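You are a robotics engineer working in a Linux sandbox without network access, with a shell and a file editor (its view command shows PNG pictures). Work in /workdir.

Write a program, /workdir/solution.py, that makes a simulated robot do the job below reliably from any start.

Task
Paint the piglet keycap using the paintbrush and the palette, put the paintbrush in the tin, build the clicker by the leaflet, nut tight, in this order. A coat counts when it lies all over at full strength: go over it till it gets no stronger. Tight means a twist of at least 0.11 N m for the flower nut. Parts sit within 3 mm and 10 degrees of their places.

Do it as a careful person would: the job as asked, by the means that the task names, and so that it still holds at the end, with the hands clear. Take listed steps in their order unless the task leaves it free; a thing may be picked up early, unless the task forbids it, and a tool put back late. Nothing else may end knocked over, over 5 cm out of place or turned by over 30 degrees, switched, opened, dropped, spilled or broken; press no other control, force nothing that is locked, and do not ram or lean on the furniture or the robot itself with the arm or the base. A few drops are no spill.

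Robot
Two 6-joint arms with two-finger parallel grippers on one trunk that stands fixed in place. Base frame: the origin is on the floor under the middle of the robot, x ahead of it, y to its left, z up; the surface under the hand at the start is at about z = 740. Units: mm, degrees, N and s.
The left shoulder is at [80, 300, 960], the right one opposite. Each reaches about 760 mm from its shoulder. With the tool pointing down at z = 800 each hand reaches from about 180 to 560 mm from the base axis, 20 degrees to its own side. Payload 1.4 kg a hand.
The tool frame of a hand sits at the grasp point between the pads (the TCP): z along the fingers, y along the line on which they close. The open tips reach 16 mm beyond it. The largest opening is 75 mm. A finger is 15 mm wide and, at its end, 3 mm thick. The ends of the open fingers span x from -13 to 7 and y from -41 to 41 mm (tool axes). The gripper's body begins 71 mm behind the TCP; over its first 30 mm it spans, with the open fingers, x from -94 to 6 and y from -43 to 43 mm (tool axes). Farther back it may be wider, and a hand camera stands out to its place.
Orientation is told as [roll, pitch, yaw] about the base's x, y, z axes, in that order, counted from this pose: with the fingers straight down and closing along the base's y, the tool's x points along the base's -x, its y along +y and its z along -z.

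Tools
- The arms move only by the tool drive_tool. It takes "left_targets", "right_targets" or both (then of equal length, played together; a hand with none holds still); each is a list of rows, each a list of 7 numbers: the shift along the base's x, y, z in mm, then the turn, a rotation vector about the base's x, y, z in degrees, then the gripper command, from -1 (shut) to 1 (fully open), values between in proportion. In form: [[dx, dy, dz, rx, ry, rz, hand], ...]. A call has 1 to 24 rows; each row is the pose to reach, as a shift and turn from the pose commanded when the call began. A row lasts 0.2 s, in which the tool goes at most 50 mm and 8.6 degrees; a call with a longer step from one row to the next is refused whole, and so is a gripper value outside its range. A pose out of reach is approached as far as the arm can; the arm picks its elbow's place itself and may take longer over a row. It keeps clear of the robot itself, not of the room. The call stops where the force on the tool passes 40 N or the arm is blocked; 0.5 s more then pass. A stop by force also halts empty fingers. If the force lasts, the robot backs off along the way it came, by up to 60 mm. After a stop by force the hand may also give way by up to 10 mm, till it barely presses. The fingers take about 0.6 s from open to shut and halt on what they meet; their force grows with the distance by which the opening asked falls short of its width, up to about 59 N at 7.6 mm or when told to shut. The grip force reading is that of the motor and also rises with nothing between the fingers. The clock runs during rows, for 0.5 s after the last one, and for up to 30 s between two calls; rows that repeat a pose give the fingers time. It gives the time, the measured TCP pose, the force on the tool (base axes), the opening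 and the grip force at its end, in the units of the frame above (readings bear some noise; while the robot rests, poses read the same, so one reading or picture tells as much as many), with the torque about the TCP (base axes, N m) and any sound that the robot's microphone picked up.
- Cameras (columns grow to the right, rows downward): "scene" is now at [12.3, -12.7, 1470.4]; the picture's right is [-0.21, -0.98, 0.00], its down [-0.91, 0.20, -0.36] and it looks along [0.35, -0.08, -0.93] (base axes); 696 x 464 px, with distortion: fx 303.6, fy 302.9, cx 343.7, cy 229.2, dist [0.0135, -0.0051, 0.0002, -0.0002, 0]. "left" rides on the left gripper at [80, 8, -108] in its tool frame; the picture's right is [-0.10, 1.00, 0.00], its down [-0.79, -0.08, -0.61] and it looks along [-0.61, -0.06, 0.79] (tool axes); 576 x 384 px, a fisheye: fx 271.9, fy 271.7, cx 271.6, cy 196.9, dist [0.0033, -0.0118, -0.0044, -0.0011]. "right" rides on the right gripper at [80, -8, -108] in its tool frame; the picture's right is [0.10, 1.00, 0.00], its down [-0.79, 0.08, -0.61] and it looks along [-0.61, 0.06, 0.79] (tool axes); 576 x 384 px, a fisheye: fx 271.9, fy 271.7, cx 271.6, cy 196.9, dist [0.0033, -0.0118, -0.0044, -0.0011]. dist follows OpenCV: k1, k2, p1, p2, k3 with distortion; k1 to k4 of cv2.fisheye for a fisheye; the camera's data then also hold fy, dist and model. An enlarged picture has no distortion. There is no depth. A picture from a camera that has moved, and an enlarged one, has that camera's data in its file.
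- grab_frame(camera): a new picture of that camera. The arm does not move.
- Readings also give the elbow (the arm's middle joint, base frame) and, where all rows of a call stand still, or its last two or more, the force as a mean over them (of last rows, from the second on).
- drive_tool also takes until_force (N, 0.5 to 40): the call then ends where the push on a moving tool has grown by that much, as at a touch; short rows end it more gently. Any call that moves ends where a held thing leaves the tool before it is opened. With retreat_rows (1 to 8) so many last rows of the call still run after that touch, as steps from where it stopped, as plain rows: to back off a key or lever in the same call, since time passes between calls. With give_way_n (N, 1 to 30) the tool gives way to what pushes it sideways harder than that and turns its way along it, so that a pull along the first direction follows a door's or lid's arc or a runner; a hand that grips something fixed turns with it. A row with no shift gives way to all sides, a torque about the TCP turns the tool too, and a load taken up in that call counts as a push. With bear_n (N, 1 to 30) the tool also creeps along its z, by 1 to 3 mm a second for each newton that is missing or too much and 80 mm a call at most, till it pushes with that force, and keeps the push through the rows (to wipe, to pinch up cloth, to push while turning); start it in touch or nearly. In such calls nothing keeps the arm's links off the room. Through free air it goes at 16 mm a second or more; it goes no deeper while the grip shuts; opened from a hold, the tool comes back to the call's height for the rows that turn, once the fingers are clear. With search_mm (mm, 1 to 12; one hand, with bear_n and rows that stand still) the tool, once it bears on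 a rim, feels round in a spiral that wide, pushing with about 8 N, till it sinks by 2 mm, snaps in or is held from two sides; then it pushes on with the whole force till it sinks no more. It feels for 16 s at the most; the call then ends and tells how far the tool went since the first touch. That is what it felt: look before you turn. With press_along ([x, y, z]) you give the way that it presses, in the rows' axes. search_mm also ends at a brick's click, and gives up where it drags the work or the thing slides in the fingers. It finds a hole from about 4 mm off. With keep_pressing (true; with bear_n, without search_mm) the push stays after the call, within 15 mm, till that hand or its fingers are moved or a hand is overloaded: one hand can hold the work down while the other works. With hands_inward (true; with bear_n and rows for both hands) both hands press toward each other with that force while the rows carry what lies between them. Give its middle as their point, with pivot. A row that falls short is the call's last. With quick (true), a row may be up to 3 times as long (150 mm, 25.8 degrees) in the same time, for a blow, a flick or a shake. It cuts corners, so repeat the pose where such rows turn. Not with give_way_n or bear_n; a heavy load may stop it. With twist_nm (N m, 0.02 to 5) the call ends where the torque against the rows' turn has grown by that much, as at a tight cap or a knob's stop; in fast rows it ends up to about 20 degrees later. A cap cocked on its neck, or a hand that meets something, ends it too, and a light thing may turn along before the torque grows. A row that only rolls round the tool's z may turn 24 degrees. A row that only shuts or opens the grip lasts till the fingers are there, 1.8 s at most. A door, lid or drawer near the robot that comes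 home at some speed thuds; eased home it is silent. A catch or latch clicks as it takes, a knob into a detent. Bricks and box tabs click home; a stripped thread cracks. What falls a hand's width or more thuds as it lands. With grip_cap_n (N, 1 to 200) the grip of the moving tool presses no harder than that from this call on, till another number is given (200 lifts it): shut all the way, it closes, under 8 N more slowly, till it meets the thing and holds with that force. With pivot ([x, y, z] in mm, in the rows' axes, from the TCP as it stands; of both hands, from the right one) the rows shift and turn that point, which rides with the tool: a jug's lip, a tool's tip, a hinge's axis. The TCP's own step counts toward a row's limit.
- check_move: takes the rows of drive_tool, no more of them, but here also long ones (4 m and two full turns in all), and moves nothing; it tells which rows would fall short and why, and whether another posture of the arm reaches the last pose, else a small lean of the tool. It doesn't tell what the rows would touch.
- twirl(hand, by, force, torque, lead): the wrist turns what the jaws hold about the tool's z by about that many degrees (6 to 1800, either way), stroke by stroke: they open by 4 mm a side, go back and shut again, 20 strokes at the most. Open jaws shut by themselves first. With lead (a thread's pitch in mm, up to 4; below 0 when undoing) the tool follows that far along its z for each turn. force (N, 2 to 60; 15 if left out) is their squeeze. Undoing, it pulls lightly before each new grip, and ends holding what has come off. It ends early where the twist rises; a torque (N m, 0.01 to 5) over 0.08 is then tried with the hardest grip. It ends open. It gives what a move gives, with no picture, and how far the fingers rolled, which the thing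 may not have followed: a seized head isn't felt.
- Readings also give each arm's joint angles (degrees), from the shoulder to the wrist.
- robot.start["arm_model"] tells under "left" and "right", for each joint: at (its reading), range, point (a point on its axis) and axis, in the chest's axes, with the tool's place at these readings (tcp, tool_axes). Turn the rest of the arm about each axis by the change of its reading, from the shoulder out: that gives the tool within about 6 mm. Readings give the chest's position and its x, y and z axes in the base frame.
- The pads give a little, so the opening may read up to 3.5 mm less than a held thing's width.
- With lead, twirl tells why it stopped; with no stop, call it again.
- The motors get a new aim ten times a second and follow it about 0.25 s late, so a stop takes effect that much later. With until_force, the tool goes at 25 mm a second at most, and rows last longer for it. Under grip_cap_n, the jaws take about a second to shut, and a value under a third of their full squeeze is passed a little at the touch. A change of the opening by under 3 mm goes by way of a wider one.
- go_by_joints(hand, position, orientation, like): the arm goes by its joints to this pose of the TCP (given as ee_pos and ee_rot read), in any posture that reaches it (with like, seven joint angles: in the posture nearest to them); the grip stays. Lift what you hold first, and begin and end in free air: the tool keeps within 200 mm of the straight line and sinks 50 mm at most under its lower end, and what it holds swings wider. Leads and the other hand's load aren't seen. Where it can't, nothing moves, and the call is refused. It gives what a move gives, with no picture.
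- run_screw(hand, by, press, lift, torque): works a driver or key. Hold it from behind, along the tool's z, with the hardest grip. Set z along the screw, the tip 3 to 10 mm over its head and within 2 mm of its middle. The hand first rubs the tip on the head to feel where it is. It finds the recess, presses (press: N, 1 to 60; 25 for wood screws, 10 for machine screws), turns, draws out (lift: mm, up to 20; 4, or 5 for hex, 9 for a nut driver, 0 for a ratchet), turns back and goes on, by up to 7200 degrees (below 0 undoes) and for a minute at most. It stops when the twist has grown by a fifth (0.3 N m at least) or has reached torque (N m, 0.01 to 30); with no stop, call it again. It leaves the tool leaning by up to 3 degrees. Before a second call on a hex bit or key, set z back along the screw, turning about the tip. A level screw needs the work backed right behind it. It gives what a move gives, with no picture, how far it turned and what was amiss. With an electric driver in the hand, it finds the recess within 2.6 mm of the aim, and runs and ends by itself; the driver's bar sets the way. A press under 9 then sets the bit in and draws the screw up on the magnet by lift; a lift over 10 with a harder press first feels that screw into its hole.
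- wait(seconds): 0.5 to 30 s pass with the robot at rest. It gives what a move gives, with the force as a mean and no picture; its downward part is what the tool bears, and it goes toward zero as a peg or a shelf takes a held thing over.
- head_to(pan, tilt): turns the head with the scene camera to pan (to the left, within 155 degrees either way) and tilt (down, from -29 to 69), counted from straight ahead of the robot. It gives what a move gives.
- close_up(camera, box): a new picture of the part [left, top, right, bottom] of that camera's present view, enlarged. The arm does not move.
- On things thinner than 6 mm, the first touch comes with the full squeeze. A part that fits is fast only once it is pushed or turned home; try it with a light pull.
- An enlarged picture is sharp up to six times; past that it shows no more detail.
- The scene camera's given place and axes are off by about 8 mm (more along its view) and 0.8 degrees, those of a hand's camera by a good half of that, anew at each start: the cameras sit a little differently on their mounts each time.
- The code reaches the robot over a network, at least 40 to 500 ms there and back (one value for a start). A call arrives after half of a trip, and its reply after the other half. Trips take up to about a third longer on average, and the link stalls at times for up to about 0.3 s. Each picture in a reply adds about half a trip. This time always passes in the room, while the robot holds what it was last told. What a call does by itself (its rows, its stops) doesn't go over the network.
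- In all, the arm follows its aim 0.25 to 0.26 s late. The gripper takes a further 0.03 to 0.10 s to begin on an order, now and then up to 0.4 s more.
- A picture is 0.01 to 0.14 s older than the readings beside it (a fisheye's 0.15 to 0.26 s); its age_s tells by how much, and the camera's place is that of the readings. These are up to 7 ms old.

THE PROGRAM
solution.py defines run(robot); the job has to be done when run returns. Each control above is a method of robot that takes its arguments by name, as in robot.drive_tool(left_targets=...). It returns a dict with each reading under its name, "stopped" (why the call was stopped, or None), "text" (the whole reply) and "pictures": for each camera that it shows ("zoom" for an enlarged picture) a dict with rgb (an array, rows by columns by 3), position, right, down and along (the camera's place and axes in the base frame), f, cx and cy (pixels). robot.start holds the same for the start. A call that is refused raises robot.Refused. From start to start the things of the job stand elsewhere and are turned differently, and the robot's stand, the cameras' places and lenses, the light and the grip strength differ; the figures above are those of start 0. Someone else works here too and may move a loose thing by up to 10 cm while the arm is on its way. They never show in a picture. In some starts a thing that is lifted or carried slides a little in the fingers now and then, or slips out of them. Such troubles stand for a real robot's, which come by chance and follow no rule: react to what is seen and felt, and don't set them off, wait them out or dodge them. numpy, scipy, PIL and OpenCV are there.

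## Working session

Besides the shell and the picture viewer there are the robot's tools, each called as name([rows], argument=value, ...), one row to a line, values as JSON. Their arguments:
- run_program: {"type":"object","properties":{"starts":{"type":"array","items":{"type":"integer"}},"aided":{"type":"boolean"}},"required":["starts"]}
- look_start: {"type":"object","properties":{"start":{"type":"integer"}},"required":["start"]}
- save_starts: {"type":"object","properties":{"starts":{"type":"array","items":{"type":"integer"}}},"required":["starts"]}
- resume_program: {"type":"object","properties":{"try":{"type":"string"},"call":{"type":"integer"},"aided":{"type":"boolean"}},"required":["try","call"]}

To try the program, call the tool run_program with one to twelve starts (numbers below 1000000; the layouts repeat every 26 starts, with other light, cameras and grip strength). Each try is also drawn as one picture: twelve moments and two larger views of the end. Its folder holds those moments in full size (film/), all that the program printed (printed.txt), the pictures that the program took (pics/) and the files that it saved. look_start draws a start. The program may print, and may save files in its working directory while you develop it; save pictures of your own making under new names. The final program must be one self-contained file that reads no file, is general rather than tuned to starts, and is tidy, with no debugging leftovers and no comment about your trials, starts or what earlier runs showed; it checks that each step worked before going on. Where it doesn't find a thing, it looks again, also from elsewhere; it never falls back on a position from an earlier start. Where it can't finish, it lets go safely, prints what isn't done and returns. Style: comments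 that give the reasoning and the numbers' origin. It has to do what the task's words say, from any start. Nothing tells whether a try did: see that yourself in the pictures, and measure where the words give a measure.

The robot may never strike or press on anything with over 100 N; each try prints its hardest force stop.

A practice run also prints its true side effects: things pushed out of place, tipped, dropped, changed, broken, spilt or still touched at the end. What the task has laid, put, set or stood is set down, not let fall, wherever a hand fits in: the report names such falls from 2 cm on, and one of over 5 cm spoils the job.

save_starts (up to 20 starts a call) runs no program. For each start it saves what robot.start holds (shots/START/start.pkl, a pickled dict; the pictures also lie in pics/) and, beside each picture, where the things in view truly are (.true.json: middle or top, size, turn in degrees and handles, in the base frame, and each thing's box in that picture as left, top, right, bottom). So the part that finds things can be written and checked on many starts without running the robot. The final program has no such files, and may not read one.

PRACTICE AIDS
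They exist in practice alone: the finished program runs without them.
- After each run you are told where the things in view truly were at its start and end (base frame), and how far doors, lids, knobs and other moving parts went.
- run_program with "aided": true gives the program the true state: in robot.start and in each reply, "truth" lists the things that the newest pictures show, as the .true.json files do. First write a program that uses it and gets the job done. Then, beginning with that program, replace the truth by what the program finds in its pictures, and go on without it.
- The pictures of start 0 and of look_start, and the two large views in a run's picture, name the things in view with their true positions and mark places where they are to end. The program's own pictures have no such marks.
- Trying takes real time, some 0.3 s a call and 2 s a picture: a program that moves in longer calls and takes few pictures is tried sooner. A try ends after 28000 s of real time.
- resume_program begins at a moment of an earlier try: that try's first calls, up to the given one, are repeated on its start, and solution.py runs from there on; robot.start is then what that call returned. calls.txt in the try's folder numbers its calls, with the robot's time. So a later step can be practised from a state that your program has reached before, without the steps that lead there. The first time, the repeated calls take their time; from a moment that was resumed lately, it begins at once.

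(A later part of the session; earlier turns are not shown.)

```bash
cd /workdir; wc -l src/*; cat src/p8*
```

```text
     8 src/header.txt
   145 src/p1_geometry.py
   325 src/p2_shapes.py
   256 src/p3_vision.py
   270 src/p4_senses.py
   259 src/p5_motion.py
   434 src/p6_handling.py
   256 src/p7_painting.py
   323 src/p8_building.py
    77 src/p9_job.py
  2353 total


# ---------------------------------------------------------------------------------------------
# Building the clicker. The left hand, on whose side the parts lie, puts them on.
# ---------------------------------------------------------------------------------------------

BUILDER = "left"
NUT_GRASP = Grasp(25.5, 9, 6.5)     # high on the nut, so that the fingertips never rub on the cover
# The other hand takes the base at its far end and leans away from the stud.
STEADYING = [Grasp(48, 12, 6, -85, yaw, lean * way) for yaw, way in ((0, -1), (180, 1))
             for lean in (0, 15, 30)]
NUT_RESTS = 33.0        # where the nut drops to on the stud before its thread takes
# The nut goes down by 5.7 mm in six turns. Over the last 200 degrees its twist grows to 0.2 N m,
# and then it stops dead. The task asks for 0.11; the joints' friction may feign as much.
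NUT_TRAVEL, TIGHT = 5.7, 0.25


def clicker_kind(parts):
    return Kind(base_shape(parts), (215, 48, 48), [(211, 44, 0, ["yellow", "wood", "green"])],
                range(0, 180, 4), EITHER_WAY, share=0.45)


def over_nut(nut, yaw):
    """The tool's pose that grips the nut, however that is turned."""
    return at(*nut[:3, 3]) @ rz(yaw) @ NUT_GRASP.pose()


class Builder(Painter):

    def __init__(self, robot):
        super().__init__(robot)
        self.parts = []         # what is on the base
        self.nut_start = None   # the nut's height before it was first turned
        self.nut_turns = 0.0

    def count_as_built(self, parts):
        self.parts = parts
        self.kinds["base"] = clicker_kind(parts) if parts else KINDS["base"]

    def seat_scores(self, name, base):
        """The grasps with which a part can be put on the base."""
        # The fingers must shut across the base, and their sloping backs clear the next cap.
        # The more the hand leans, the worse its camera judges distances along the base, and
        # beyond 30 degrees it comes down on the switches.
        keys = [(BUILDER, grasp) for grasp in GRASPS[name] if name == "nut" or grasp.lean >= -30
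                and (name == "cover" or grasp.yaw % 180 == 0 and grasp.lean <= 0)]
        scores = {key: score - (key[1].lean / 14) ** 2 for key, score
                  in self.grasp_scores(name, base @ SEATS[name], keys, ("base",)).items()}
        if name != "nut":
            return scores
        # The nut may go on turned any way.
        return {(BUILDER, other): score for (_, grasp), score
                in sorted(scores.items(), key=lambda item: item[1])
                for other in GRASPS[name] if other.lean == grasp.lean}

    def nut_plan(self, base):
        """How the nut is best turned: a score, the hand, the tool's yaws at the start and end of
        a stroke, and the grasp by which the other hand steadies the base."""
        stud, best = at(*apply(base, SEATS["nut"][:3, 3])), (-np.inf, None, 0, 0, None)
        holds = self.grasp_scores("base", base, itertools.product(SIDE, STEADYING))
        for (helper, grasp), score in sorted(holds.items(), key=lambda item: -item[1]):
            if score + 4 < best[0]:
                break
            side = other_side(helper)
            room = self.room(side, NUT_GRASP.opening, ("base", "nut"), alone=True)
            room.other_arm = whole_arm(helper, inverse(helper, base @ grasp.pose()), grasp.width)
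            yaws = inverse(side, stud @ DOWN)[0] + np.arange(100, -101, -10)
            free = [room.ease(stud @ rz(yaw) @ NUT_GRASP.pose()) > 6 for yaw in yaws]
            run = max(([yaw for yaw, _ in run] for is_free, run in itertools.groupby(
                zip(yaws, free), key=lambda pair: pair[1]) if is_free), key=len, default=[0])
            sweep = min(run[0] - run[-1], 160)      # as much as one call can turn
            middle = (run[0] + run[-1]) / 2
            if sweep >= 40:
                best = max(best, (min(score + 4, (sweep - 60) / 5), side, middle + sweep / 2,
                                  middle - sweep / 2, grasp), key=lambda plan: plan[0])
        return best

    def site_score(self, base, least=-np.inf):
        """How well the rest of the clicker can be built at `base`, if better than `least`."""
        score = np.inf
        for name in ("hen", "piglet", "cover", "nut"):
            if score > least:
                score = min(score, self.nut_plan(base)[0] if name == "nut" else
                            max(self.seat_scores(name, base).values(), default=-np.inf))
        return score

    def site_base(self):
        """Move the base if the hands have too little room or reach to build on it where it is."""
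        if "base" in self.lifts:
            here, stay = self.ways_to_take("base"), self.site_score(self.place("base")) + 4
        else:
            here, stay = {(side, self.grasps[side]): 0 for side in self.loads}, -np.inf
        if self.parts:      # the cover hides the housings
            here = {key: score for key, score in here.items() if key[1].tip < BASE_TOP}
        best, top = (stay, None, None), max(here.values(), default=0)
        spots = self.free_spots("base", (360, 70), range(0, 360, 15), 20)
        for spot in itertools.islice(spots, 900):
            if best[0] >= 8:
                break
            score = self.site_score(spot, best[0])
            if score > best[0]:
                there = self.grasp_scores("base", spot)
                carry = best_shared(here, there)[0] - top
                score = min(score, max(carry, 3))      # a relay is worse than any fair site
                if score > best[0] and there:
                    best = score, spot, there
        self.log("site", stay, best[0], None if best[1] is None else to_six(best[1]))  #D
        _, spot, there = best
        if spot is not None:
            self.put_down(self.fetch("base", {key: score for key, score in there.items()
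                                              if not self.parts or key[1].tip < BASE_TOP}), spot)

    def seat(self, name, height):
        """A part's place on the base, raised to `height` above the base's underside."""
        return self.place("base") @ up(height - SEATS[name][2, 3]) @ SEATS[name]

    def bring(self, name, height, offset=up(0)):
        """Hold a part at `height` and `offset` from its seat, after looking past it at the base.

        Gives the tool's pose as a function of the part's height.
        """
        def tool(height, aside=0):
            return self.carrying(BUILDER, self.seat(name, height) @ at(0, aside, 0) @ offset)

        self.locate("base")
        if self.site_score(self.place("base")) == -np.inf:
            for side in list(self.loads):
                self.put_aside(side)
            self.site_base()
        self.fetch(name, self.seat_scores(name, self.place("base")))
        if name == "nut":
            seat = self.seat(name, height)
            offset = inv(seat) @ self.easiest(
                BUILDER, [(abs(inverse(BUILDER, self.carrying(BUILDER, seat @ rz(yaw)))[5]) / 20,
                           seat @ rz(yaw)) for yaw in range(0, 360, 15)], ("base",))
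        # The cover hides the base from straight above.
        room = self.room(BUILDER, None, ("base",), (name, self.hold(BUILDER)), alone=True)
        asides = [aside for aside in (45, -45) if name == "cover"
                  and room.ease(tool(height + 14, aside)) > 0]
        # The nut hides the stud's top from less than 30 mm above it.
        near = height + (28 if name == "nut" else 7)
        for aside in asides or (0,):
            self.approach(BUILDER, tool(near + 7, aside))
            self.confirm(BUILDER, "base")
        self.move(BUILDER, tool(near))
        self.look_in_hand(BUILDER)
        if name != "cover":
            self.confirm(BUILDER, "base")
        if name == "nut":
            self.aim_at_stud()
        self.settle(BUILDER, tool(height), 0.6)
        self.log("hover", name, gap(self.seat(name, 0), self.load_pose(BUILDER)), truth=(name, "base"))  #D
        return tool

    def part_height(self):
        """How high the part in the hand is above the base's underside."""
        self.look_in_hand(BUILDER)
        self.log("height", gap(self.seat(self.loads[BUILDER][0], 0), self.load_pose(BUILDER)), truth=(self.loads[BUILDER][0], "base"))  #D
        return self.load_pose(BUILDER)[2, 3] - TABLE_Z

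    def find_part(self, side, name, guess):
        """The pose of a part that should be near `guess` on the base, or None."""
        kind, guess = self.kinds[name], inv(self.camera(side)) @ guess
        view = self.picture(side, apply(guess, kind.corners()), 12)
        turns = kind.others if name == "nut" else [rz(0)]
        fit = max((Fit(view, kind.shape, guess @ turned, (4, 4, 4, 1, 1, 20), 4,
                       self.screens(side, False)) for turned in turns), key=lambda fit: fit.share)
        self.log("part", side, name, f"{fit.share:.2f} {fit.count}", gap(guess, fit.pose), fit=fit, truth=(name, "base"))  #D
        return self.camera(side, view) @ fit.pose if fit.share >= 0.45 else None

    def leave(self, name, height):
        """Let go of a part, and see that it stays on its seat at `height`."""
        self.count_as_built(self.parts + [name])
        self.release(BUILDER)
        for _ in range(3):
            pose = self.find_part(BUILDER, name, self.seat(name, height))
            if pose is not None and norm(gap(self.seat(name, height), pose)[:3]) < 5:
                return
            self.rise(BUILDER, 20)
            self.look_at(BUILDER, "base")
        self.count_as_built(self.parts[:-1])
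        raise Trouble(f"the {name} has not stayed on its seat")

    def fit_part(self, name):
        if name in self.parts:      # the last try came to grief only after it had let go
            return
        if name == "cover":
            self.fit_cover()
        elif name == "nut":
            self.start_nut()
        else:
            self.fit_cap(name)

    def fit_cover(self):
        tool = self.bring("cover", STEM_TOP + 3)
        for depth in (2, 8):        # the soft arm may stop short of its aim
            self.move(BUILDER, tool(BASE_TOP - depth), 2.5)
            if self.part_height() < BASE_TOP + 4:
                self.leave("cover", BASE_TOP)
                return
        raise Trouble("the cover has caught on the switches")

    def aim_at_stud(self):
        """Shift the base's place to where its stud is seen; its outline may be 2 mm out."""
        guess = inv(self.camera(BUILDER)) @ self.place("base")
        view = self.picture(BUILDER, apply(guess, STUD.points()), 10)
        guess = inv(self.camera(BUILDER, view)) @ self.place("base")
        fit = max((Fit(view, STUD, guess @ at(x, y, 0), (2, 2, 0.01, 0.01, 0.01, 0.01), 1.5,
                       self.screens(BUILDER)) for x in (-1.5, 1.5) for y in (-1.5, 1.5)),
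                  key=lambda fit: fit.count)
        self.log("stud", f"{fit.share:.2f} {fit.count}", gap(guess, fit.pose)[:2], fit=fit)  #D
        if fit.share >= 0.6 and fit.count >= 15:
            self.note_place("base", self.camera(BUILDER, view) @ fit.pose, 0.0, (3, 3, 2))

    def start_nut(self):
        """The nut's bore takes the stud from 0.8 mm off at most, and the aim is not much better.
        So it is set down lightly at the aim and then round about it, till it sinks."""
        tool = self.bring("nut", STUD_TOP + 4)
        sent, down = tool(STUD_TOP + 4), np.linspace(STUD_TOP + 4, NUT_RESTS - 1.5, 9)
        drift = np.zeros(3)     # how far the soft arm comes down beside its aim
        for spot in [np.zeros(3)] + [apply(rz(angle), (1.1, 0, 0)) for angle in range(0, 360, 72)]:
            high, aside = sent[2, 3] - tool(0)[2, 3], at(*(spot - drift))
            tools = [aside @ tool(height) for height in np.r_[np.arange(high, down[0], -3), down,
                                                              down[-1]]]
            self.trace(BUILDER, [sent] + tools)
            self.log("peck", aside[:2, 3], self.load_pose(BUILDER)[:3, 3] - self.seat("nut", 0)[:3, 3])  #D
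            sunk = NUT_RESTS + 2.5      # halfway between there and the stud's top
            if self.load_pose(BUILDER)[2, 3] < TABLE_Z + sunk and self.part_height() < sunk:
                self.leave("nut", NUT_RESTS)
                return
            drift[:2] += 0.5 * (self.load_pose(BUILDER) - self.seat("nut", 0))[:2, 3] - spot[:2] / 2
            sent = aside @ tool(STUD_TOP + 14)
            self.trace(BUILDER, [tools[-1], aside @ tool(STUD_TOP + 5), sent])
        raise Trouble("the nut has missed the stud")

    def tighten_nut(self):
        """Turn the nut down stroke by stroke while the other hand holds the base."""
        self.locate("base")
        if self.nut_plan(self.place("base"))[1] is None:
            self.site_base()
        _, side, first, last, grasp = self.nut_plan(self.place("base"))
        if side is None:
            raise Trouble("the hands have no room to turn the nut")
        self.log("nut plan", side, first, last, tuple(grasp))  #D
        self.park(side)
        self.grip(other_side(side), "base", grasp)
        self.open_to(side, NUT_GRASP.opening)
        self.travel(side, over_nut(self.seat("nut", NUT_RESTS + 28), first))
        self.confirm(side, "base")
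        nut, stops = self.seat("nut", NUT_RESTS - NUT_TRAVEL / 2), 0
        for stroke in range(int(10 * 360 / (first - last))):
            nut = self.find_part(side, "nut", nut)
            if nut is None:
                raise Trouble("the nut is not on its stud")
            if stroke == 0:
                self.settle(side, up(14) @ over_nut(nut, first))
            self.nut_start = self.nut_start or nut[2, 3]
            left = NUT_TRAVEL - self.nut_start + nut[2, 3]
            # A stop takes effect 0.25 s late, and against the dead stop the twist grows by
            # 0.17 N m a degree. So the last turn or two go slowly.
            pace = 8 if left > 1.6 and self.nut_turns < 5 else 2
            stopped, turned = self.turn_nut(side, nut, first, last, pace)
            self.nut_turns += turned / 360
            stops = stops + 1 if stopped else 0
            self.log("stroke", stroke, left, stopped, turned)  #D
            if stops > 1 and turned < 20:       # it goes no farther from a fresh grip either
                if left > 2.5 and self.nut_turns < 4.5:
                    raise Trouble("the nut has jammed on its way down")
                self.rise(side, 45)
                self.open_to(other_side(side), grasp.opening)
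                self.rise(other_side(side), 60)
                return
            back = np.linspace(first - turned, first, int(turned / 8) + 2)
            self.trace(side, [over_nut(nut, yaw) for yaw in np.r_[back, first]])
        raise Trouble("the nut does not come tight")

    def turn_nut(self, side, nut, first, last, pace):
        """One stroke at `pace` degrees a row; whether the twist stopped it, and how far it went."""
        for _ in range(3):      # the joints may jump past their aim as they come unstuck
            self.move(side, over_nut(nut, first), 4.0)
            if norm(self.shift_to(side, over_nut(nut, first))[:3]) < 6:
                break
        else:
            raise Trouble("a finger has caught on the nut")
        self.open_to(side, SHUT)
        # Sent 3 mm low, the hand bears on the nut just enough for the thread to take.
        tools = [up(-3 * (yaw < first)) @ over_nut(nut, yaw)
                 for yaw in np.linspace(first, last, int((first - last) / pace) + 1)]
        for row in range(0, len(tools) - 1, 24):
            stopped = self.trace(side, tools[row:row + 25], twist_nm=TIGHT)
            if abs(self.width(side) - NUT_GRASP.width) > 4:
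                raise Trouble("the fingers have slipped off the nut")
            if stopped:
                break
        turned = gap(tools[0], self.tool(side))[5]
        self.open_to(side, NUT_GRASP.opening)
        return bool(stopped), np.clip(turned, 0, first - last)

    def fit_cap(self, name):
        """Press a cap on to its stem till it clicks; the switch gives way by 3 mm under it."""
        hover = STEM_TOP + 5
        # The socket takes the stem from 2 mm off. A miss is mostly mended by a fresh look; if
        # not, the cap's distance from the camera is misjudged, which is along the base.
        for count, (x, y) in enumerate([(0, 0), (0, 0), (-3, 0), (3, 0), (0, 2.5), (0, -2.5),
                                        (-6, 0), (6, 0)]):
            tool = self.bring(name, hover, at(x, y, 0))
            # The arm gives way by about 2 mm for each newton.
            low = CAP_SEAT - (24 if count else 16)
            down = [tool(height) for height in np.r_[np.linspace(hover, low, 16), low, low]]
            back = [tool(height) for height in np.linspace(low, CAP_SEAT, 6)]
            self.trace(BUILDER, down)
            clicked = "snap" in self.reading["text"]
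            self.log("height", gap(self.seat(name, 0), self.load_pose(BUILDER)))  #D
            self.log("pressed", name, clicked, 0)  #D
            if clicked:
                del self.loads[BUILDER]
                self.count_as_built(self.parts + [name])
            self.trace(BUILDER, back)
            if clicked:
                self.release(BUILDER)
                return
            self.rise(BUILDER, 25, 5.0)
        raise Trouble(f"the {name} does not click on")
```

```bash
cd /workdir; cat src/header.txt; cat src/p9*
```

```text
The left hand shows the piglet's four walls in turn to its own camera while the right hand paints
them. Then the brush goes into the tin, and the clicker is built as the leaflet shows: cover, nut,
hen, cow, panda, piglet.

The arms are soft, their readings are degrees off, and force is barely felt. So the work goes by
sight: each thing's outline is fitted in the camera of the hand that is about to handle it, and so
is the thing in the fingers. Each step checks its result, and after trouble it is taken up again
from what is then seen.


# ---------------------------------------------------------------------------------------------
# The job
# ---------------------------------------------------------------------------------------------

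TRIES = 8


class Job(Builder):

    def steps(self):
        yield "look over the table", self.survey
        for side in SIDE:
            yield f"calibrate the {side} arm", functools.partial(self.calibrate, side)
        for count in ("first", "second", "third", "fourth"):
            yield f"paint the piglet's {count} wall", self.paint_wall
        yield "put the brush in the tin", self.put_brush_away
        yield "lay the piglet down", self.empty_hands
        yield "make room to build", self.site_base
        yield "put the cover on", functools.partial(self.fit_part, "cover")
        yield "put the nut on", functools.partial(self.fit_part, "nut")
        yield "tighten the nut", self.tighten_nut
        for animal in CAPS:
            yield f"click the {animal} on", functools.partial(self.fit_part, animal)
        yield "take the hands away", self.withdraw

    def empty_hands(self):
        for side in list(self.loads):
            self.put_aside(side)

    def withdraw(self):
        self.empty_hands()
        for side in SIDE:
            self.park(side)

    def recover(self):
        """Let go of whatever is not being carried, and lift both hands into free air."""
        for side in SIDE:
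            if side not in self.loads and self.openings[side] == SHUT:
                self.open_to(side, max(self.width(side) + 18, 43))
            for _ in range(3):      # a hand that was pressing rises less than it is told to
                missing = TABLE_Z + 80 - self.tool(side)[2, 3]
                if missing > 10:
                    # From under the slab's edge it has to come out as it rises.
                    above = inverse(side, up(missing) @ self.read(side))
                    hand = hand_balls(side, self.width(side))
                    outward = np.clip(self.body_margin - body_clearance(side, above, hand), 0, 30)
                    self.shift(side, np.r_[outward, 0, missing, 0, 0, 0], 8.0)

    def attempt(self, task, step):
        """Do a step, and after trouble take it up again from what is then seen and held."""
        for count in range(TRIES):
            try:
                if count:
                    self.recover()
                self.log("STEP", task)  #D
                step()
                return True
            except Exception as trouble:    # a refused call or a fit that breaks down as well
                print(f"{task}: {trouble}")
                self.log("TROUBLE", task, trouble if isinstance(trouble, Trouble) else "CRASH " + traceback.format_exc())  #D
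        return False


def run(robot):
    job = Job(robot)
    steps = list(job.steps())
    while steps and job.attempt(*steps[0]):
        del steps[0]
        job.done(steps)  #D
    if steps:
        job.attempt("let go", job.recover)
        job.attempt("take the hands away", job.withdraw)
        print("Not done:", "; ".join(task for task, _ in steps))
    else:
        print("Done.")
```

```bash
cd /workdir; cat src/p5*
```

```text
# ---------------------------------------------------------------------------------------------
# Moving the arms clear of things
# ---------------------------------------------------------------------------------------------

# The left hand as balls (x, y, z, radius in the tool's frame): the gripper's round body, its motor
# and the wrist about the roll axis, then the camera, its stalk and its line of sight.
HAND_BALLS = np.array(
    [(-44 + 34 * np.cos(a), 34 * np.sin(a), -78, 18) for a in np.radians(range(0, 360, 45))]
    + [(-44, 0, -118, 36), (-44, 0, -170, 42), (81, 9, -120, 24), (35, 0, -112, 14),
       (56, 5, -71, 0)])
# The slab that carries the shoulders (middle, half size), as the cameras show its edges.
PLATE = (at(0, 0, 822), np.array([159.0, 450.0, 35.0]))
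COLUMN_RADIUS = 47.0        # of the shoulder's column and the upper arm, as check_move shows it
BODY_MARGIN = 6.0           # the soft arm is sent this far beyond where it comes to rest
OPEN, SHUT = 75.0, 0.0
LEAFLET_MARGIN = 12.0       # it is light and tips easily


def finger_balls(width):
    balls = []
    for z in (15.6, 9, 2, -6, -16, -28, -40, -53, -66):
        rear, thick = (np.interp(-z, [-row[0] for row in FINGER], [row[k] for row in FINGER])
                       for k in (1, 2))
        balls += [(x, way * (width + thick) / 2, z - min(thick / 2, 1.5), thick / 2)
                  for x in np.linspace(rear, FINGER_FRONT, 3) for way in (1, -1)]
    return np.array(balls)


def box_distances(box, balls):
    """How far each ball is from a box; below nil inside it."""
    pose, half = box
    beyond = np.abs((balls[:, :3] - pose[:3, 3]) @ pose[:3, :3]) - half
    return norm(np.maximum(beyond, 0)) + np.minimum(beyond.max(1), 0) - balls[:, 3]


def arm_balls(side, q, hand):
    """The forearm, the wrist and the balls `hand`, in the base frame."""
    elbow, wrist, tool = arm_frames(side, q)
    links = np.vstack([np.linspace(elbow[:3, 3], wrist[:3, 3], 5), apply(wrist, (50, 0, -74))])
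    return np.vstack([np.c_[links, np.full(6, 45)], np.c_[apply(tool, hand[:, :3]), hand[:, 3]]])


def hand_balls(side, width):
    return np.vstack([HAND_BALLS * (1, SIDE[side], 1, 1), finger_balls(width)])


def whole_arm(side, q, width):
    return arm_balls(side, q, hand_balls(side, width)[np.r_[:12, 13:67:5]])


def body_clearance(side, q, hand):
    """How far a hand is from the slab, the shoulder's column and its own upper arm."""
    elbow, _, tool = arm_frames(side, q)
    column = arm_root(side)[:3, 3] - np.outer((90, 60, 30), (0, 0, 1))
    shoulder = apply(arm_root(side) @ rz(q[0]), (SHOULDER_OUT, 0, 0))
    upper_arm = np.linspace(shoulder, elbow[:3, 3], 10)[:-2]
    balls = np.c_[apply(tool, hand[:, :3]), hand[:, 3]]
    apart = norm(balls[:, None, :3] - np.vstack([column, upper_arm])) - balls[:, 3:]
    return min(box_distances(PLATE, balls).min(), apart.min() - COLUMN_RADIUS)


class Room:
    """What an arm must keep clear of, with a given opening and load."""

    def __init__(self, arms, side, width, boxes, other_arm, load=None):
        self.side, self.boxes, self.other_arm = side, boxes, other_arm
        self.joint_error, self.body_margin = arms.joint_error(side), arms.body_margin
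        self.hand = hand_balls(side, width)
        self.bare_hand = self.hand[self.hand[:, 3] > 0]
        if load is not None:
            self.hand = np.vstack([self.hand, np.c_[load, np.zeros(len(load))]])

    def clearance(self, q):
        balls = arm_balls(self.side, q, self.hand)
        least = min(box_distances(box, balls).min() for box in self.boxes)
        # Only the fingers and their load come near the table.
        body = balls[:len(balls) - len(self.hand) + len(HAND_BALLS)]
        least = min(least, (body[:, 2] - body[:, 3]).min() - TABLE_Z)
        # The robot stops any move that, by its readings, would meet its own body.
        least = min(least, body_clearance(self.side, q - self.joint_error, self.bare_hand)
                    - self.body_margin)
        if self.other_arm is not None:
            apart = norm(balls[:, None, :3] - self.other_arm[:, :3])
            least = min(least, (apart - balls[:, 3:] - self.other_arm[:, 3]).min() - 15)
        return least

    def ease(self, *tools):
        """How well the arm can take up all these poses, in mm or degrees to spare."""
        postures = [inverse(self.side, tool) for tool in tools]
        least = min(joint_room(q) for q in postures) - 3        # the readings are off by this
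        return least if least <= 0 else min(least, *(self.clearance(q) for q in postures))


class Arms(Senses):
    """Moves by the true poses that Senses gives."""

    def __init__(self, robot):
        super().__init__(robot)
        self.openings = {side: OPEN for side in SIDE}
        self.fixtures = {"plate": PLATE}
        self.grip_widths = {}       # hand: the opening when it took its load
        self.lost = set()           # things to be searched for before they are used
        self.leaflet_margin, self.body_margin = LEAFLET_MARGIN, BODY_MARGIN

    def box(self, name, pose=None):
        pose = self.place(name) if pose is None else pose
        if name == "leaflet":
            lean = np.degrees(np.arctan(LEAFLET_LEAN))
            return pose @ ry(lean) @ at(50, 0, 148), np.array([50, 210, 148]) + self.leaflet_margin
        size = self.kinds[name].size
        return pose @ up(size[2] / 2), size / 2

    def load_points(self, name, hold):
        """Points on the edges of a held thing's box, in the tool's frame."""
        length, width, height = self.kinds[name].size
        xs = np.linspace(-length / 2, length / 2, int(length / 20) + 2)
        return apply(hold, list(itertools.product(xs, (-width / 2, width / 2), (0, height))))

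    def boxes(self, ignore=()):
        boxes = {**self.fixtures, **{name: self.box(name) for name in self.lifts}}
        return [box for name, box in boxes.items() if name not in ignore]

    def room(self, side, width=None, ignore=(), load=None, alone=False, table=False):
        """load: a thing and its pose in the tool's frame. alone: the other arm will make way."""
        boxes = self.boxes(ignore)
        if table:
            boxes.append((up(TABLE_Z - 500), np.array([2000.0, 2000.0, 500.0])))
        other = other_side(side)
        other_arm = None if alone else whole_arm(other, self.joints(other), self.width(other))
        return Room(self, side, self.width(side) if width is None else width, boxes, other_arm,
                    None if load is None else self.load_points(*load))

    def drive(self, side, shifts, **options):
        """Play rows; a stop that was not asked for is trouble."""
        grip = 2 * self.openings[side] / OPEN - 1
        rows = [[*map(float, shift), float(grip)] for shift in shifts]
        stopped = self.call("drive_tool", **{side + "_targets": rows}, **options)["stopped"]
        if side in self.loads and self.width(side) < self.grip_widths[side] - 4:
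            self.lose(side)
        if stopped and not options:
            raise Trouble(f"the {side} arm was stopped: {stopped}")
        if "out of reach" in self.reading["text"]:      # the rows after that one are left out
            self.body_margin += 3 * ("robot's body" in self.reading["text"])
            raise Trouble(f"the {side} arm has come to the end of its reach")
        return stopped

    def lose(self, side):
        name, _ = self.loads[side]
        self.note_place(name, self.camera(side) @ self.loads.pop(side)[1])
        self.lost.add(name)
        raise Trouble(f"the {name} slipped out of the {side} hand")

    def open_to(self, side, width):
        if width != self.openings[side]:
            self.openings[side] = min(width, OPEN)
            self.drive(side, np.zeros((2, 6)))

    def aim(self, side, tool):
        """What the motors read when the tool truly has this pose."""
        return forward(side, inverse(side, tool) - self.joint_error(side))

    def shift_to(self, side, tool):
        return shift_between(self.read(side), self.aim(side, tool))

    def trace(self, side, tools, **options):
        """Go through poses, a row each, from the first one, which is where the tool was sent."""
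        start, *aims = (self.aim(side, tool) for tool in tools)
        return self.drive(side, [shift_between(start, aim) for aim in aims], **options)

    def rise(self, side, height, step=12.0):
        self.shift(side, np.r_[0, 0, height, 0, 0, 0], step)

    def shift(self, side, shift, step=20.0, rest=2, **options):
        """Go in a straight line, `step` mm a row, and rest for the arm to catch up."""
        count = int(np.clip(max(norm(shift[:3]) / step, norm(shift[3:]) / 6) + 1, 1, 24 - rest))
        shares = np.minimum(np.arange(1, count + rest + 1) / count, 1)
        return self.drive(side, shares[:, None] * shift, **options)

    def move(self, side, tool, step=20.0, **options):
        return self.shift(side, self.shift_to(side, tool), step, **options)

    def settle(self, side, tool, within=1.0, tries=5):
        """Bring the tool to a pose within so many mm sideways and twice that in height.

        The joints stick and then jump by millimetres, but they lag alike each time they come
        down the same way. So each correction is made in a hop of 10 mm.
        """
        for attempt in range(tries):
            shift = self.shift_to(side, tool)
            miss = max(norm(shift[:2]), abs(shift[2]) / 2, 1.5 * norm(shift[3:]))
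            if miss < within and attempt:
                return
            if miss > 10:
                self.shift(side, shift, 10.0)
                continue
            share = 1.0 if miss > 1.5 else 0.7
            self.drive(side, [share * shift + (0, 0, hop, 0, 0, 0)
                              for hop in (10, 10, 7.5, 5, 2.5, 0, 0)])

    def route(self, side, goal, room):
        """Postures from here to the goal: as low as leaves 15 mm, drawn in or out if need be."""
        start, best = self.tool(side), None
        ends = [inverse(side, start), inverse(side, goal)]
        # The first and last legs need be no freer than their ends are.
        first, last = (min(15, room.clearance(q) - 1) for q in ends)
        for inward, rise in itertools.product((0, 70, -50, 150, -100), (0, 15, 30, 50, 80, 130)):
            height = min(start[2, 3], goal[2, 3]) + rise
            corners = []
            for end, q in zip((start, goal), ends):
                back = apply(rz(q[0]), (-inward, 0, max(0, height - end[2, 3])))
                corners.append(inverse(side, at(*back) @ end))
            if min(map(joint_room, corners)) < min(0, *map(joint_room, ends)):
                continue
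            legs = [self.leg(side, a, b) for a, b in
                    zip([ends[0], *corners], [*corners, ends[1]])]
            spare = min(room.clearance(q) - need for leg, need in zip(legs, (first, 15, last))
                        for q in np.linspace(leg[0], leg[-1], 2 * len(leg)))
            if best is None or spare > best[0]:
                best = spare, legs
            if spare >= 0:
                break
        self.log("route", side, inward, rise, best and best[0])  #D
        if best is None or best[0] < -9:
            raise Trouble(f"the {side} arm has no free way")
        # Each leg begins with its corner once more, so that the trailing arm does not cut it.
        return [q for leg in best[1] if np.abs(leg[0] - leg[-1]).max() > 0.01 for q in leg]

    @staticmethod
    def leg(side, start, end):
        """Even steps in the joints, within a row's 50 mm and 8.6 degrees."""
        tools = [forward(side, q) for q in np.linspace(start, end, 9)]
        steps = np.array([shift_between(a, b) for a, b in zip(tools, tools[1:])])
        count = int(8 * max(norm(steps[:, :3]).max() / 35, norm(steps[:, 3:]).max() / 7)) + 1
        return np.linspace(start, end, count + 1)

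    def travel(self, side, goal):
        load = (self.loads[side][0], self.hold(side)) if side in self.loads else None
        postures = self.route(side, goal, self.room(side, load=load, table=True))
        aims = [forward(side, q - self.joint_error(side)) for q in postures + postures[-1:]]
        start = self.read(side)
        for first in range(1, len(aims), 22):
            rows = aims[first:first + 22]
            self.drive(side, [shift_between(start, aim) for aim in rows])
            start = rows[-1]

    def park(self, side):
        if norm(self.shift_to(side, parked(side))[:3]) > 60:
            self.travel(side, parked(side))


def parked(side):
    """Swung out to its side, where the arm hides nothing and leaves the other one free."""
    return at(290, 530 * SIDE[side], 930) @ rz(45 * SIDE[side]) @ DOWN


def other_side(side):
    return "left" if side == "right" else "right"
```

```bash
cd /workdir; cat src/p6*
```

```text
# ---------------------------------------------------------------------------------------------
# Finding, picking up and setting down
# ---------------------------------------------------------------------------------------------

class Grasp(NamedTuple):
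    """A way to hold a thing, in its frame: the tool's axis goes through (x, 0, height), and the
    lowest corner of the 13 mm wide fingertips lies at the height `tip`."""

    width: float
    height: float
    tip: float
    x: float = 0
    yaw: float = 0
    lean: float = 0

    @property
    def opening(self):
        return self.width + 18

    @property
    def drawback(self):
        """In mm of ease. Leaning the tool adds reach, but upright and in the middle is surest."""
        return abs(self.lean) / 5 + abs(self.x) / 20

    @functools.cache
    def pose(self):
        slant = np.radians(self.lean)
        beyond = (self.height - self.tip - 6.5 * abs(np.sin(slant))) / np.cos(slant)
        return (at(self.x, 0, self.height) @ rz(self.yaw) @ ry(self.lean) @ DOWN
                @ at(-0.6, 0, beyond - FINGER[0][0]))


def grasps(width, height, tip, xs=(0,), yaws=(0, 180)):
    return [Grasp(width, height, tip, *way)
            for way in itertools.product(xs, yaws, (0, -15, 15, -30, 30, -42))]


QUARTERS = (0, 90, 180, 270)
GRASPS = {
    # The base is taken by its walls or, where there is no room for that, by a switch's housing.
    "base": grasps(48, 12, 7, (0, -25, 25)) + grasps(15.6, 24, 20, SWITCH_X[1:], QUARTERS),
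    "cover": grasps(44, 4.5, 1, (17, -21, 55, -59, 85, -90)),
    "nut": grasps(25.5, 9, 3, yaws=range(0, 360, 36)),
    "brush": grasps(8.5, BRUSH_RADIUS, 0.8),
    **{animal: grasps(29, 7, 2, yaws=QUARTERS) for animal in CAPS},
}


def best_shared(first, second):
    """The highest sum of two scores for the same hand and grasp, and these."""
    return max(((first[key] + second[key], key) for key in first if key in second),
               default=(-np.inf, None))


@functools.cache
def footprint(length, width):
    return np.vstack([rounded(length, width, 1, 15), (0, 0, 0)]) + (0, 0, 5)


def stretch(side, tool):
    """In mm of ease: a stretched arm jumps farther when its joints come unstuck."""
    return max(0, 90 - inverse(side, tool)[2]) / 5


class Hands(Arms):

    def __init__(self, robot):
        super().__init__(robot)
        self.grasps = {}        # hand: how it took its load
        self.failed = []        # the hands and grasps that have failed on a thing as it lies
        self.table_top = None

    def survey(self):
        """Swing the arms out of the picture and find everything from the head."""
        rows = {side + "_targets": [[*map(float, share * self.shift_to(side, parked(side))), 0.85]
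                                    for share in np.minimum(np.arange(1, 13) / 10, 1)]
                for side in SIDE}
        self.openings = {side: 1.85 * OPEN / 2 for side in SIDE}
        self.call("drive_tool", **rows)
        self.call("head_to", pan=0, tilt=62)
        wide = self.picture("scene")
        self.scene_given = wide.given
        for names in (["base"], ["cover"], ["leaflet"], ["tin"], ["palette"], ["brush"], ["nut"],
                      CAPS):
            self.lost.update(self.look_for("scene", names, wide=wide))
        if self.lifts.get("brush"):
            self.fixtures["rest"] = self.place("brush") @ at(-5, 0, -5), np.array([55, 20, 13.0])
        if "leaflet" in self.lifts:     # it stands at the back of the table, against the wall
            self.fixtures["wall"] = self.place("leaflet") @ at(300, 0, 0), np.array([100, 900, 900])
        self.table_top = self.find_table(wide)

    def find_table(self, wide):
        """The part of the table that is 25 mm or more from its edge, as triangles."""
        rgb, points = wide.plan(inv(self.camera("scene")) @ at(*TABLE_MIDDLE, TABLE_Z),
                                TABLE_HALF, 5)
        inner = cv2.erode((wide.colours(rgb) == "table").astype(np.uint8), np.ones((11, 11)))
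        patches = cv2.connectedComponents(inner)[1]
        largest = np.bincount(patches[inner > 0], minlength=2).argmax()
        things = [apply(self.place(name), self.kinds[name].corners()) for name in self.lifts]
        points = np.vstack([points[patches == largest] + (*TABLE_MIDDLE, 0), *things])
        return Delaunay(cv2.convexHull(points[:, :2].astype(np.float32))[:, 0])

    def vantages(self, side, point, height=110.0):
        """Free poses, best first, from which the hand's camera sees a point past the fingers."""
        room, found = self.room(side, alone=True, table=True), []
        heading = inverse(side, at(*point) @ DOWN)[0]
        for yaw, lean in itertools.product((0, -35, 35, -70, 70), (0, -15, -30)):
            tool = at(*point) @ rz(heading + yaw) @ ry(lean) @ DOWN @ up(-height)
            ease = room.ease(tool)
            if ease > 5:
                found.append((min(ease, 30) + lean / 2 - abs(yaw) / 20, tool))
        return [tool for _, tool in sorted(found, key=lambda entry: -entry[0])]

    def calibrate(self, side):
        """Learn the arm's errors from the large things: they show the table's plane and link the
        hand's camera to the head's."""
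        has_fingers = self.find_fingers(side)
        names = [name for name in ("base", "cover", "palette") if name in self.lifts]
        names.sort(key=lambda name: norm(self.state[name][:2] - arm_root(side)[:2, 3]))
        for name in names[:2]:
            poses = self.vantages(side, self.place(name)[:3, 3], 130)
            if poses:
                other = max(poses, key=lambda tool: norm(gap(poses[0], tool)[3:]))
                for tool in (poses[0], other):
                    self.travel(side, tool)
                    has_fingers = has_fingers or self.find_fingers(side)
                    if self.look_for(side, [name], self.state[name][:2], (170, 170)):
                        self.lost.add(name)
                    else:
                        self.lost.discard(name)
                    for near in names:
                        if near != name and self.in_view(side, near):
                            self.look_at(side, near)
        self.park(side)
        self.log("calibrated", side, self.state[side, "offsets"], self.state[side, "mount"], self.state["scene"])  #D

    def in_view(self, eye, name):
        corners = apply(inv(self.camera(eye)) @ self.place(name), self.kinds[name].corners())
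        return self.lenses[eye].shows(self.lenses[eye].project(corners)).mean() > 0.7

    def locate(self, name):
        """If a thing is lost, search for it from the head, and then from either hand."""
        if name in self.lifts and name not in self.lost:
            return
        for side in SIDE:
            self.park(side)
        missing = self.look_for("scene", [name])
        for y, x in itertools.product((120, -120, 340, -340), (310, 480)):
            side = "left" if y > 0 else "right"
            for tool in self.vantages(side, (x, y, TABLE_Z), 130)[:1] if missing else ():
                self.park(other_side(side))
                self.travel(side, tool)
                missing = self.look_for(side, [name], np.array([x, y]), (170, 170))
        if missing:
            raise Trouble(f"the {name} is nowhere to be seen")
        self.lost.discard(name)

    def confirm(self, side, name):
        """Look at a thing with a hand's camera before acting on its place."""
        before = self.place(name)
        if not self.look_at(side, name) and self.look_for(side, [name], before[:2, 3], (140, 140)):
            self.lost.add(name)
        if name in self.lost or norm(gap(before, self.place(name))) > 15:
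            self.failed.clear()
            raise Trouble(f"the {name} is not where it was")

    def approach(self, side, tool):
        """Travel, after sending the other arm away if it is near."""
        other = other_side(side)
        if norm(self.tool(other)[:2, 3] - tool[:2, 3]) < 350:
            self.park(other)
        self.travel(side, tool)

    def come_down(self, side, name, pose, opening):
        """Lower the tool to a pose in a thing's frame, looking at the thing on the way."""
        def tool(height):
            return up(height) @ self.place(name) @ pose

        close = self.kinds[name].size[2] + 8 - apply(pose, finger_solids(opening)[0])[:, 2].min()
        self.open_to(side, opening)
        self.approach(side, tool(max(close, 50)))
        self.confirm(side, name)
        self.move(side, tool(close), 10.0)
        self.confirm(side, name)
        self.settle(side, tool(close), 1.2)
        self.move(side, tool(0), 4.0)
        self.log("at grasp", side, name, to_six(pose @ DOWN), gap(tool(0), self.tool(side)))  #D

    def grip(self, side, name, grasp):
        self.failed.append((side, grasp))       # till it has worked
        self.come_down(side, name, grasp.pose(), grasp.opening)
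        self.open_to(side, SHUT)
        if abs(self.width(side) - grasp.width + 0.7) > 3:       # the pads give by 0.7 mm
            raise Trouble(f"the {side} hand did not get hold of the {name}")
        self.failed.clear()

    def pick(self, side, name, grasp):
        self.grip(side, name, grasp)
        # The fingers have drawn the thing to their middle and turned it parallel to them.
        spot, hold = (grasp.x, 0, grasp.height), inv(grasp.pose())
        pinched = apply(inv(self.tool(side)) @ self.place(name), spot) * (1, 0, 1)
        hold[:3, 3] += pinched - apply(hold, spot)
        self.loads[side], self.grasps[side] = (name, inv(self.mount(side)) @ hold), grasp
        self.grip_widths[side] = self.width(side)
        del self.lifts[name]
        self.rise(side, 35, 8.0)
        self.leaflet_margin = LEAFLET_MARGIN
        self.look_in_hand(side)

    def look_in_hand(self, side):
        """Measure how the load sits in the fingers, where it may have slid; the picture."""
        name, guess = self.loads[side]
        if name == "brush":
            return self.look_at_brush(side)
        kind, screens = self.kinds[name], self.screens(side, False)
        view = self.picture(side, apply(guess, kind.corners()), 14)
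        spread = np.array([2, 2, 2, 3, 3, 3])
        fit = Fit(view, kind.shape, guess, spread, 3, screens)
        if fit.share < 0.6:
            turns = kind.others if name == "nut" else [turn(inv(self.hold(side))[:3, 1] * angle)
                                                       for angle in (0, -12, 12)]
            slide = inv(self.hold(side))[:3, 0]
            far = [Fit(view, kind.shape, guess @ at(*(x * slide)) @ turned, 3 * spread, 5, screens)
                   for x in (0, -6, 6) for turned in turns]
            best = max(far, key=lambda fit: fit.share)
            if best.share >= max(0.6, fit.share + 0.15):        # else it has just met other edges
                fit = best
        self.log("in hand", side, name, f"{fit.share:.2f} {fit.count}", gap(guess, fit.pose), np.sqrt(np.diag(fit.covariance)), to_six(inv(DOWN) @ self.mount(side) @ fit.pose), fit=fit)  #D
        if fit.share >= 0.5:
            self.loads[side] = name, kind.nearest_alike(fit.pose, guess)
        return view

    def look_at_brush(self, side):
        """The camera faces the brush square on: the ferrule's near end shows how far it has
        slid, and the far end how far it has swung about the grip. Whether the tuft is wet."""
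        def moved(change):
            return guess @ grip @ ry(change[1]) @ at(change[0], 0, 0) @ inv(grip)

        def misses(change):
            """In mm at the brush; what the picture does not show stays as it was."""
            pairs = zip(apply(moved(change), FERRULE), ends)
            return np.hstack([0.05 * change] + [np.cross(mark, unit(end))
                                                for mark, end in pairs if end is not None])

        guess, grip = self.loads[side][1], at(self.grasps[side].x, 0, BRUSH_RADIUS)
        view = self.picture(side, apply(guess, FERRULE), 22)
        ends = ferrule_ends(view, guess)
        self.loads[side] = "brush", moved(least_squares(misses, (0.0, 0.0)).x)
        self.log("brush in hand", gap(guess, self.loads[side][1])[[0, 4]], *ferrule_ends.debug, apply(self.hold(side), (97, 0, 4.4)), view=view)  #D
        return ends[1] is not None

    def is_loose(self, side):
        """Whether the load has slid or turned so far that it had better be taken anew."""
        slip = gap(inv(self.grasps[side].pose()), self.hold(side))
        if self.loads[side][0] == "brush":
            return abs(slip[0]) > 15 or norm(slip[3:]) > 15
        return slip[2] < -5 or norm(slip[3:5]) > 12

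    def carrying(self, side, pose):
        """The tool's pose that puts its load at `pose`."""
        return pose @ inv(self.hold(side))

    def load_pose(self, side):
        return self.tool(side) @ self.hold(side)

    def easiest(self, side, choices, ignore=(), via=up(0)):
        """Of (drawback, pose) choices for a load, the one that the arm comes down to best.

        via: a further pose that the load takes on the way, in the frame of the last.
        """
        room, best = self.room(side, self.grasps[side].opening, ignore, alone=True), (-np.inf, None)
        for drawback, pose in choices:
            tool = self.carrying(side, pose)
            if 20 - drawback > best[0]:
                ease = room.ease(tool, up(30) @ tool, self.carrying(side, pose @ via))
                score = min(ease, 20) - drawback - stretch(side, tool)
                if ease > 0 and score > best[0]:
                    best = score, pose
        if best[1] is None:
            raise Trouble(f"the {side} hand cannot take the {self.loads[side][0]} to its place")
        self.log("easiest", side, best[0], to_six(best[1]))  #D
        return best[1]

    def release(self, side):
        self.loads.pop(side, None)
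        self.open_to(side, self.grasps[side].opening)
        self.rise(side, 35)

    def put_down(self, side, pose):
        name, _ = self.loads[side]
        self.approach(side, self.carrying(side, up(15) @ pose))
        self.look_in_hand(side)
        self.settle(side, self.carrying(side, up(15) @ pose), 3)
        self.move(side, self.carrying(side, up(-1) @ pose), 4.0)
        self.note_place(name, self.load_pose(side), 0.0, (1.5, 1.5, 3))
        self.release(side)
        self.confirm(side, name)

    def put_aside(self, side):
        name, _ = self.loads[side]
        here = self.load_pose(side)
        spots = self.free_spots(name, here[:2, 3], yaw_of(here) + np.r_[0, -45, 45], 25)
        self.put_down(side, self.easiest(side, [(rank / 30, spot) for rank, spot
                                                in enumerate(itertools.islice(spots, 900))]))

    def is_free(self, name, pose, margin, overhang=False):
        """Whether a thing at `pose` would lie on the table with `margin` round it."""
        points = apply(pose, footprint(*self.kinds[name].size[:2]))
        balls = np.c_[points, np.full(len(points), margin)]
        return (self.table_top.find_simplex(points[-1 if overhang else 0:, :2]).min() >= 0
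                and all(box_distances(box, balls).min() > 0 for box in self.boxes((name,))))

    def free_spots(self, name, near, yaws, margin):
        """Free places for a thing, nearest to `near` first."""
        grid = np.mgrid[240:560:20, -360:460:20].reshape(2, -1).T
        spots = (on_table(x, y, yaw) for x, y in grid[norm(grid - near).argsort()] for yaw in yaws)
        return (spot for spot in spots if self.is_free(name, spot, margin))

    def grasp_scores(self, name, pose, keys=None, ignore=()):
        """For each hand and grasp that can hold a thing at `pose`: how well."""
        scores, rooms = {}, {}
        if name == "brush" and self.lifts.get(name):
            ignore = ("rest",)      # the fingers fit between its two forks
        for side, grasp in itertools.product(SIDE, GRASPS[name]) if keys is None else keys:
            if (side, grasp.width) not in rooms:
                rooms[side, grasp.width] = self.room(side, grasp.opening, (name, *ignore),
                                                     alone=True)
            tool = pose @ grasp.pose()
            ease = rooms[side, grasp.width].ease(tool, up(45) @ tool)
            if ease > 0 and pose[2, 3] + grasp.tip > TABLE_Z:
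                scores[side, grasp] = min(ease, 15) - grasp.drawback - stretch(side, tool)
        return scores

    def relay_spot(self, name, here, wanted):
        """Where a thing is best laid so that it can be taken as wanted: score, spot and grasp."""
        keys = [key for scores in (here, wanted) for key in sorted(scores, key=scores.get)[-6:]]
        best = (-np.inf, None, None)
        spots = self.free_spots(name, self.state[name][:2], range(0, 360, 30), 25)
        for spot in itertools.islice(spots, 2500):
            there = {key: min(score + key[1].drawback - 12, 0)
                     for key, score in self.grasp_scores(name, spot, keys).items()}
            (first, key), (second, _) = best_shared(here, there), best_shared(there, wanted)
            if first + second > best[0]:
                best = first + second, spot, key
            if best[0] > max(here.values()) + max(wanted.values()) - 2:
                break
        return best

    def rake_plans(self, name):
        """Ways to slide a thing over the table: a score, the hand, its opening, and the tool's
        first pose and the pull in the thing's frame.

        A small thing is pinched across whatever corners, a long one drawn from behind.
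        """
        kind, place = self.kinds[name], self.place(name)
        for side, yaw, lean in itertools.product(
                sorted(SIDE.keys() - self.loads), QUARTERS if kind.is_long else range(0, 360, 15),
                (-15, -30, -42, -50) if kind.is_long else (42, 30, 0, -30, -42, -50)):
            length, width, height = np.ptp(apply(rz(-yaw), kind.corners()), axis=0)
            behind = length / 2 + 9 + min(height, BASE_TOP) * np.tan(np.radians(-lean))
            opening, x = (min(width / 3, 60), behind) if kind.is_long else (width + 12, 0)
            start = rz(yaw) @ Grasp(0, 5, 2, x, 0, lean).pose()
            room = self.room(side, opening, (name,), alone=True)
            ease = room.ease(place @ start, up(45) @ place @ start)
            for way, bearing in itertools.product((80, 50), (180,) if kind.is_long else
                                                  range(0, 360, 45)) if ease > 0 else ():
                pull = at(*apply(rz(yaw + bearing), (way, 0, 0)))
                if (room.ease(place @ to_pose(to_six(pull) / 2) @ start, place @ pull @ start) > 0
                        and self.is_free(name, place @ pull, 3, overhang=True)):
                    after = max(self.grasp_scores(name, place @ pull).values(), default=-20)
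                    yield min(ease, 10) - abs(lean) / 10 + after, side, opening, start, pull

    def rake(self, name):
        """Draw a thing that no grasp reaches to where one does."""
        plans = list(self.rake_plans(name))
        if not plans:
            # The next try may go nearer to the leaflet, in case that is what is in the way.
            self.leaflet_margin = max(self.leaflet_margin - 5, 2)
            raise Trouble(f"the {name} is out of reach")
        _, side, opening, start, pull = max(plans, key=lambda plan: plan[0])
        self.log("rake", side, name, max(plan[0] for plan in plans), to_six(start))  #D
        self.come_down(side, name, start, opening)
        if not self.kinds[name].is_long:
            self.open_to(side, SHUT)
        self.move(side, self.place(name) @ pull @ start, 5.0)
        self.open_to(side, opening)
        self.shift(side, shift_between(self.place(name) @ pull, self.place(name)) / 10)
        self.rise(side, 45)
        self.note_place(name, self.place(name) @ pull)
        if self.look_for(side, [name], self.state[name][:2], (140, 140)):
            self.lost.add(name)

    def ways_to_take(self, name, wanted=()):
        """The scores of the free hands' grasps for a thing as it lies."""
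        self.locate(name)
        keys = [key for key in {*itertools.product(SIDE, GRASPS[name]), *wanted}
                if key[0] not in self.loads]
        return {key: score - 6 * self.failed.count(key) for key, score
                in self.grasp_scores(name, self.place(name), sorted(keys)).items()}

    def fetch(self, name, wanted):
        """Have a thing in one of the hands and grasps that are scored in `wanted`; the hand.

        If none of them suits the way it lies or is held, it is first laid elsewhere.
        """
        for side in list(self.loads):
            if self.loads[side][0] == name and self.is_loose(side):
                self.put_aside(side)
        held = {(side, self.grasps[side]): 0 for side in self.loads if self.loads[side][0] == name}
        for side, _ in held.keys() & wanted.keys():
            return side
        here = held or self.ways_to_take(name, wanted)
        if not here and name != "brush":
            self.rake(name)
            here = self.ways_to_take(name, wanted)
        if not here or not wanted:
            raise Trouble(f"the {name} or its place is out of reach")
        score, key = best_shared(here, wanted)
        # The ease that is worth laying a thing down. A brush on the table is hard to take.
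        cost = 40 if name == "brush" else 12
        if score < max(here.values()) + max(wanted.values()) - cost:
            other, spot, first = self.relay_spot(name, here, wanted)
            self.log("relay", name, score, other, None if spot is None else to_six(spot), first)  #D
            if other - cost > score:
                if not held:
                    self.pick(first[0], name, first[1])
                self.put_down(first[0], spot)
                _, key = best_shared(self.grasp_scores(name, self.place(name), wanted), wanted)
        if key is None:
            raise Trouble(f"no grasp takes the {name} to its place")
        self.pick(key[0], name, key[1])
        return key[0]
```

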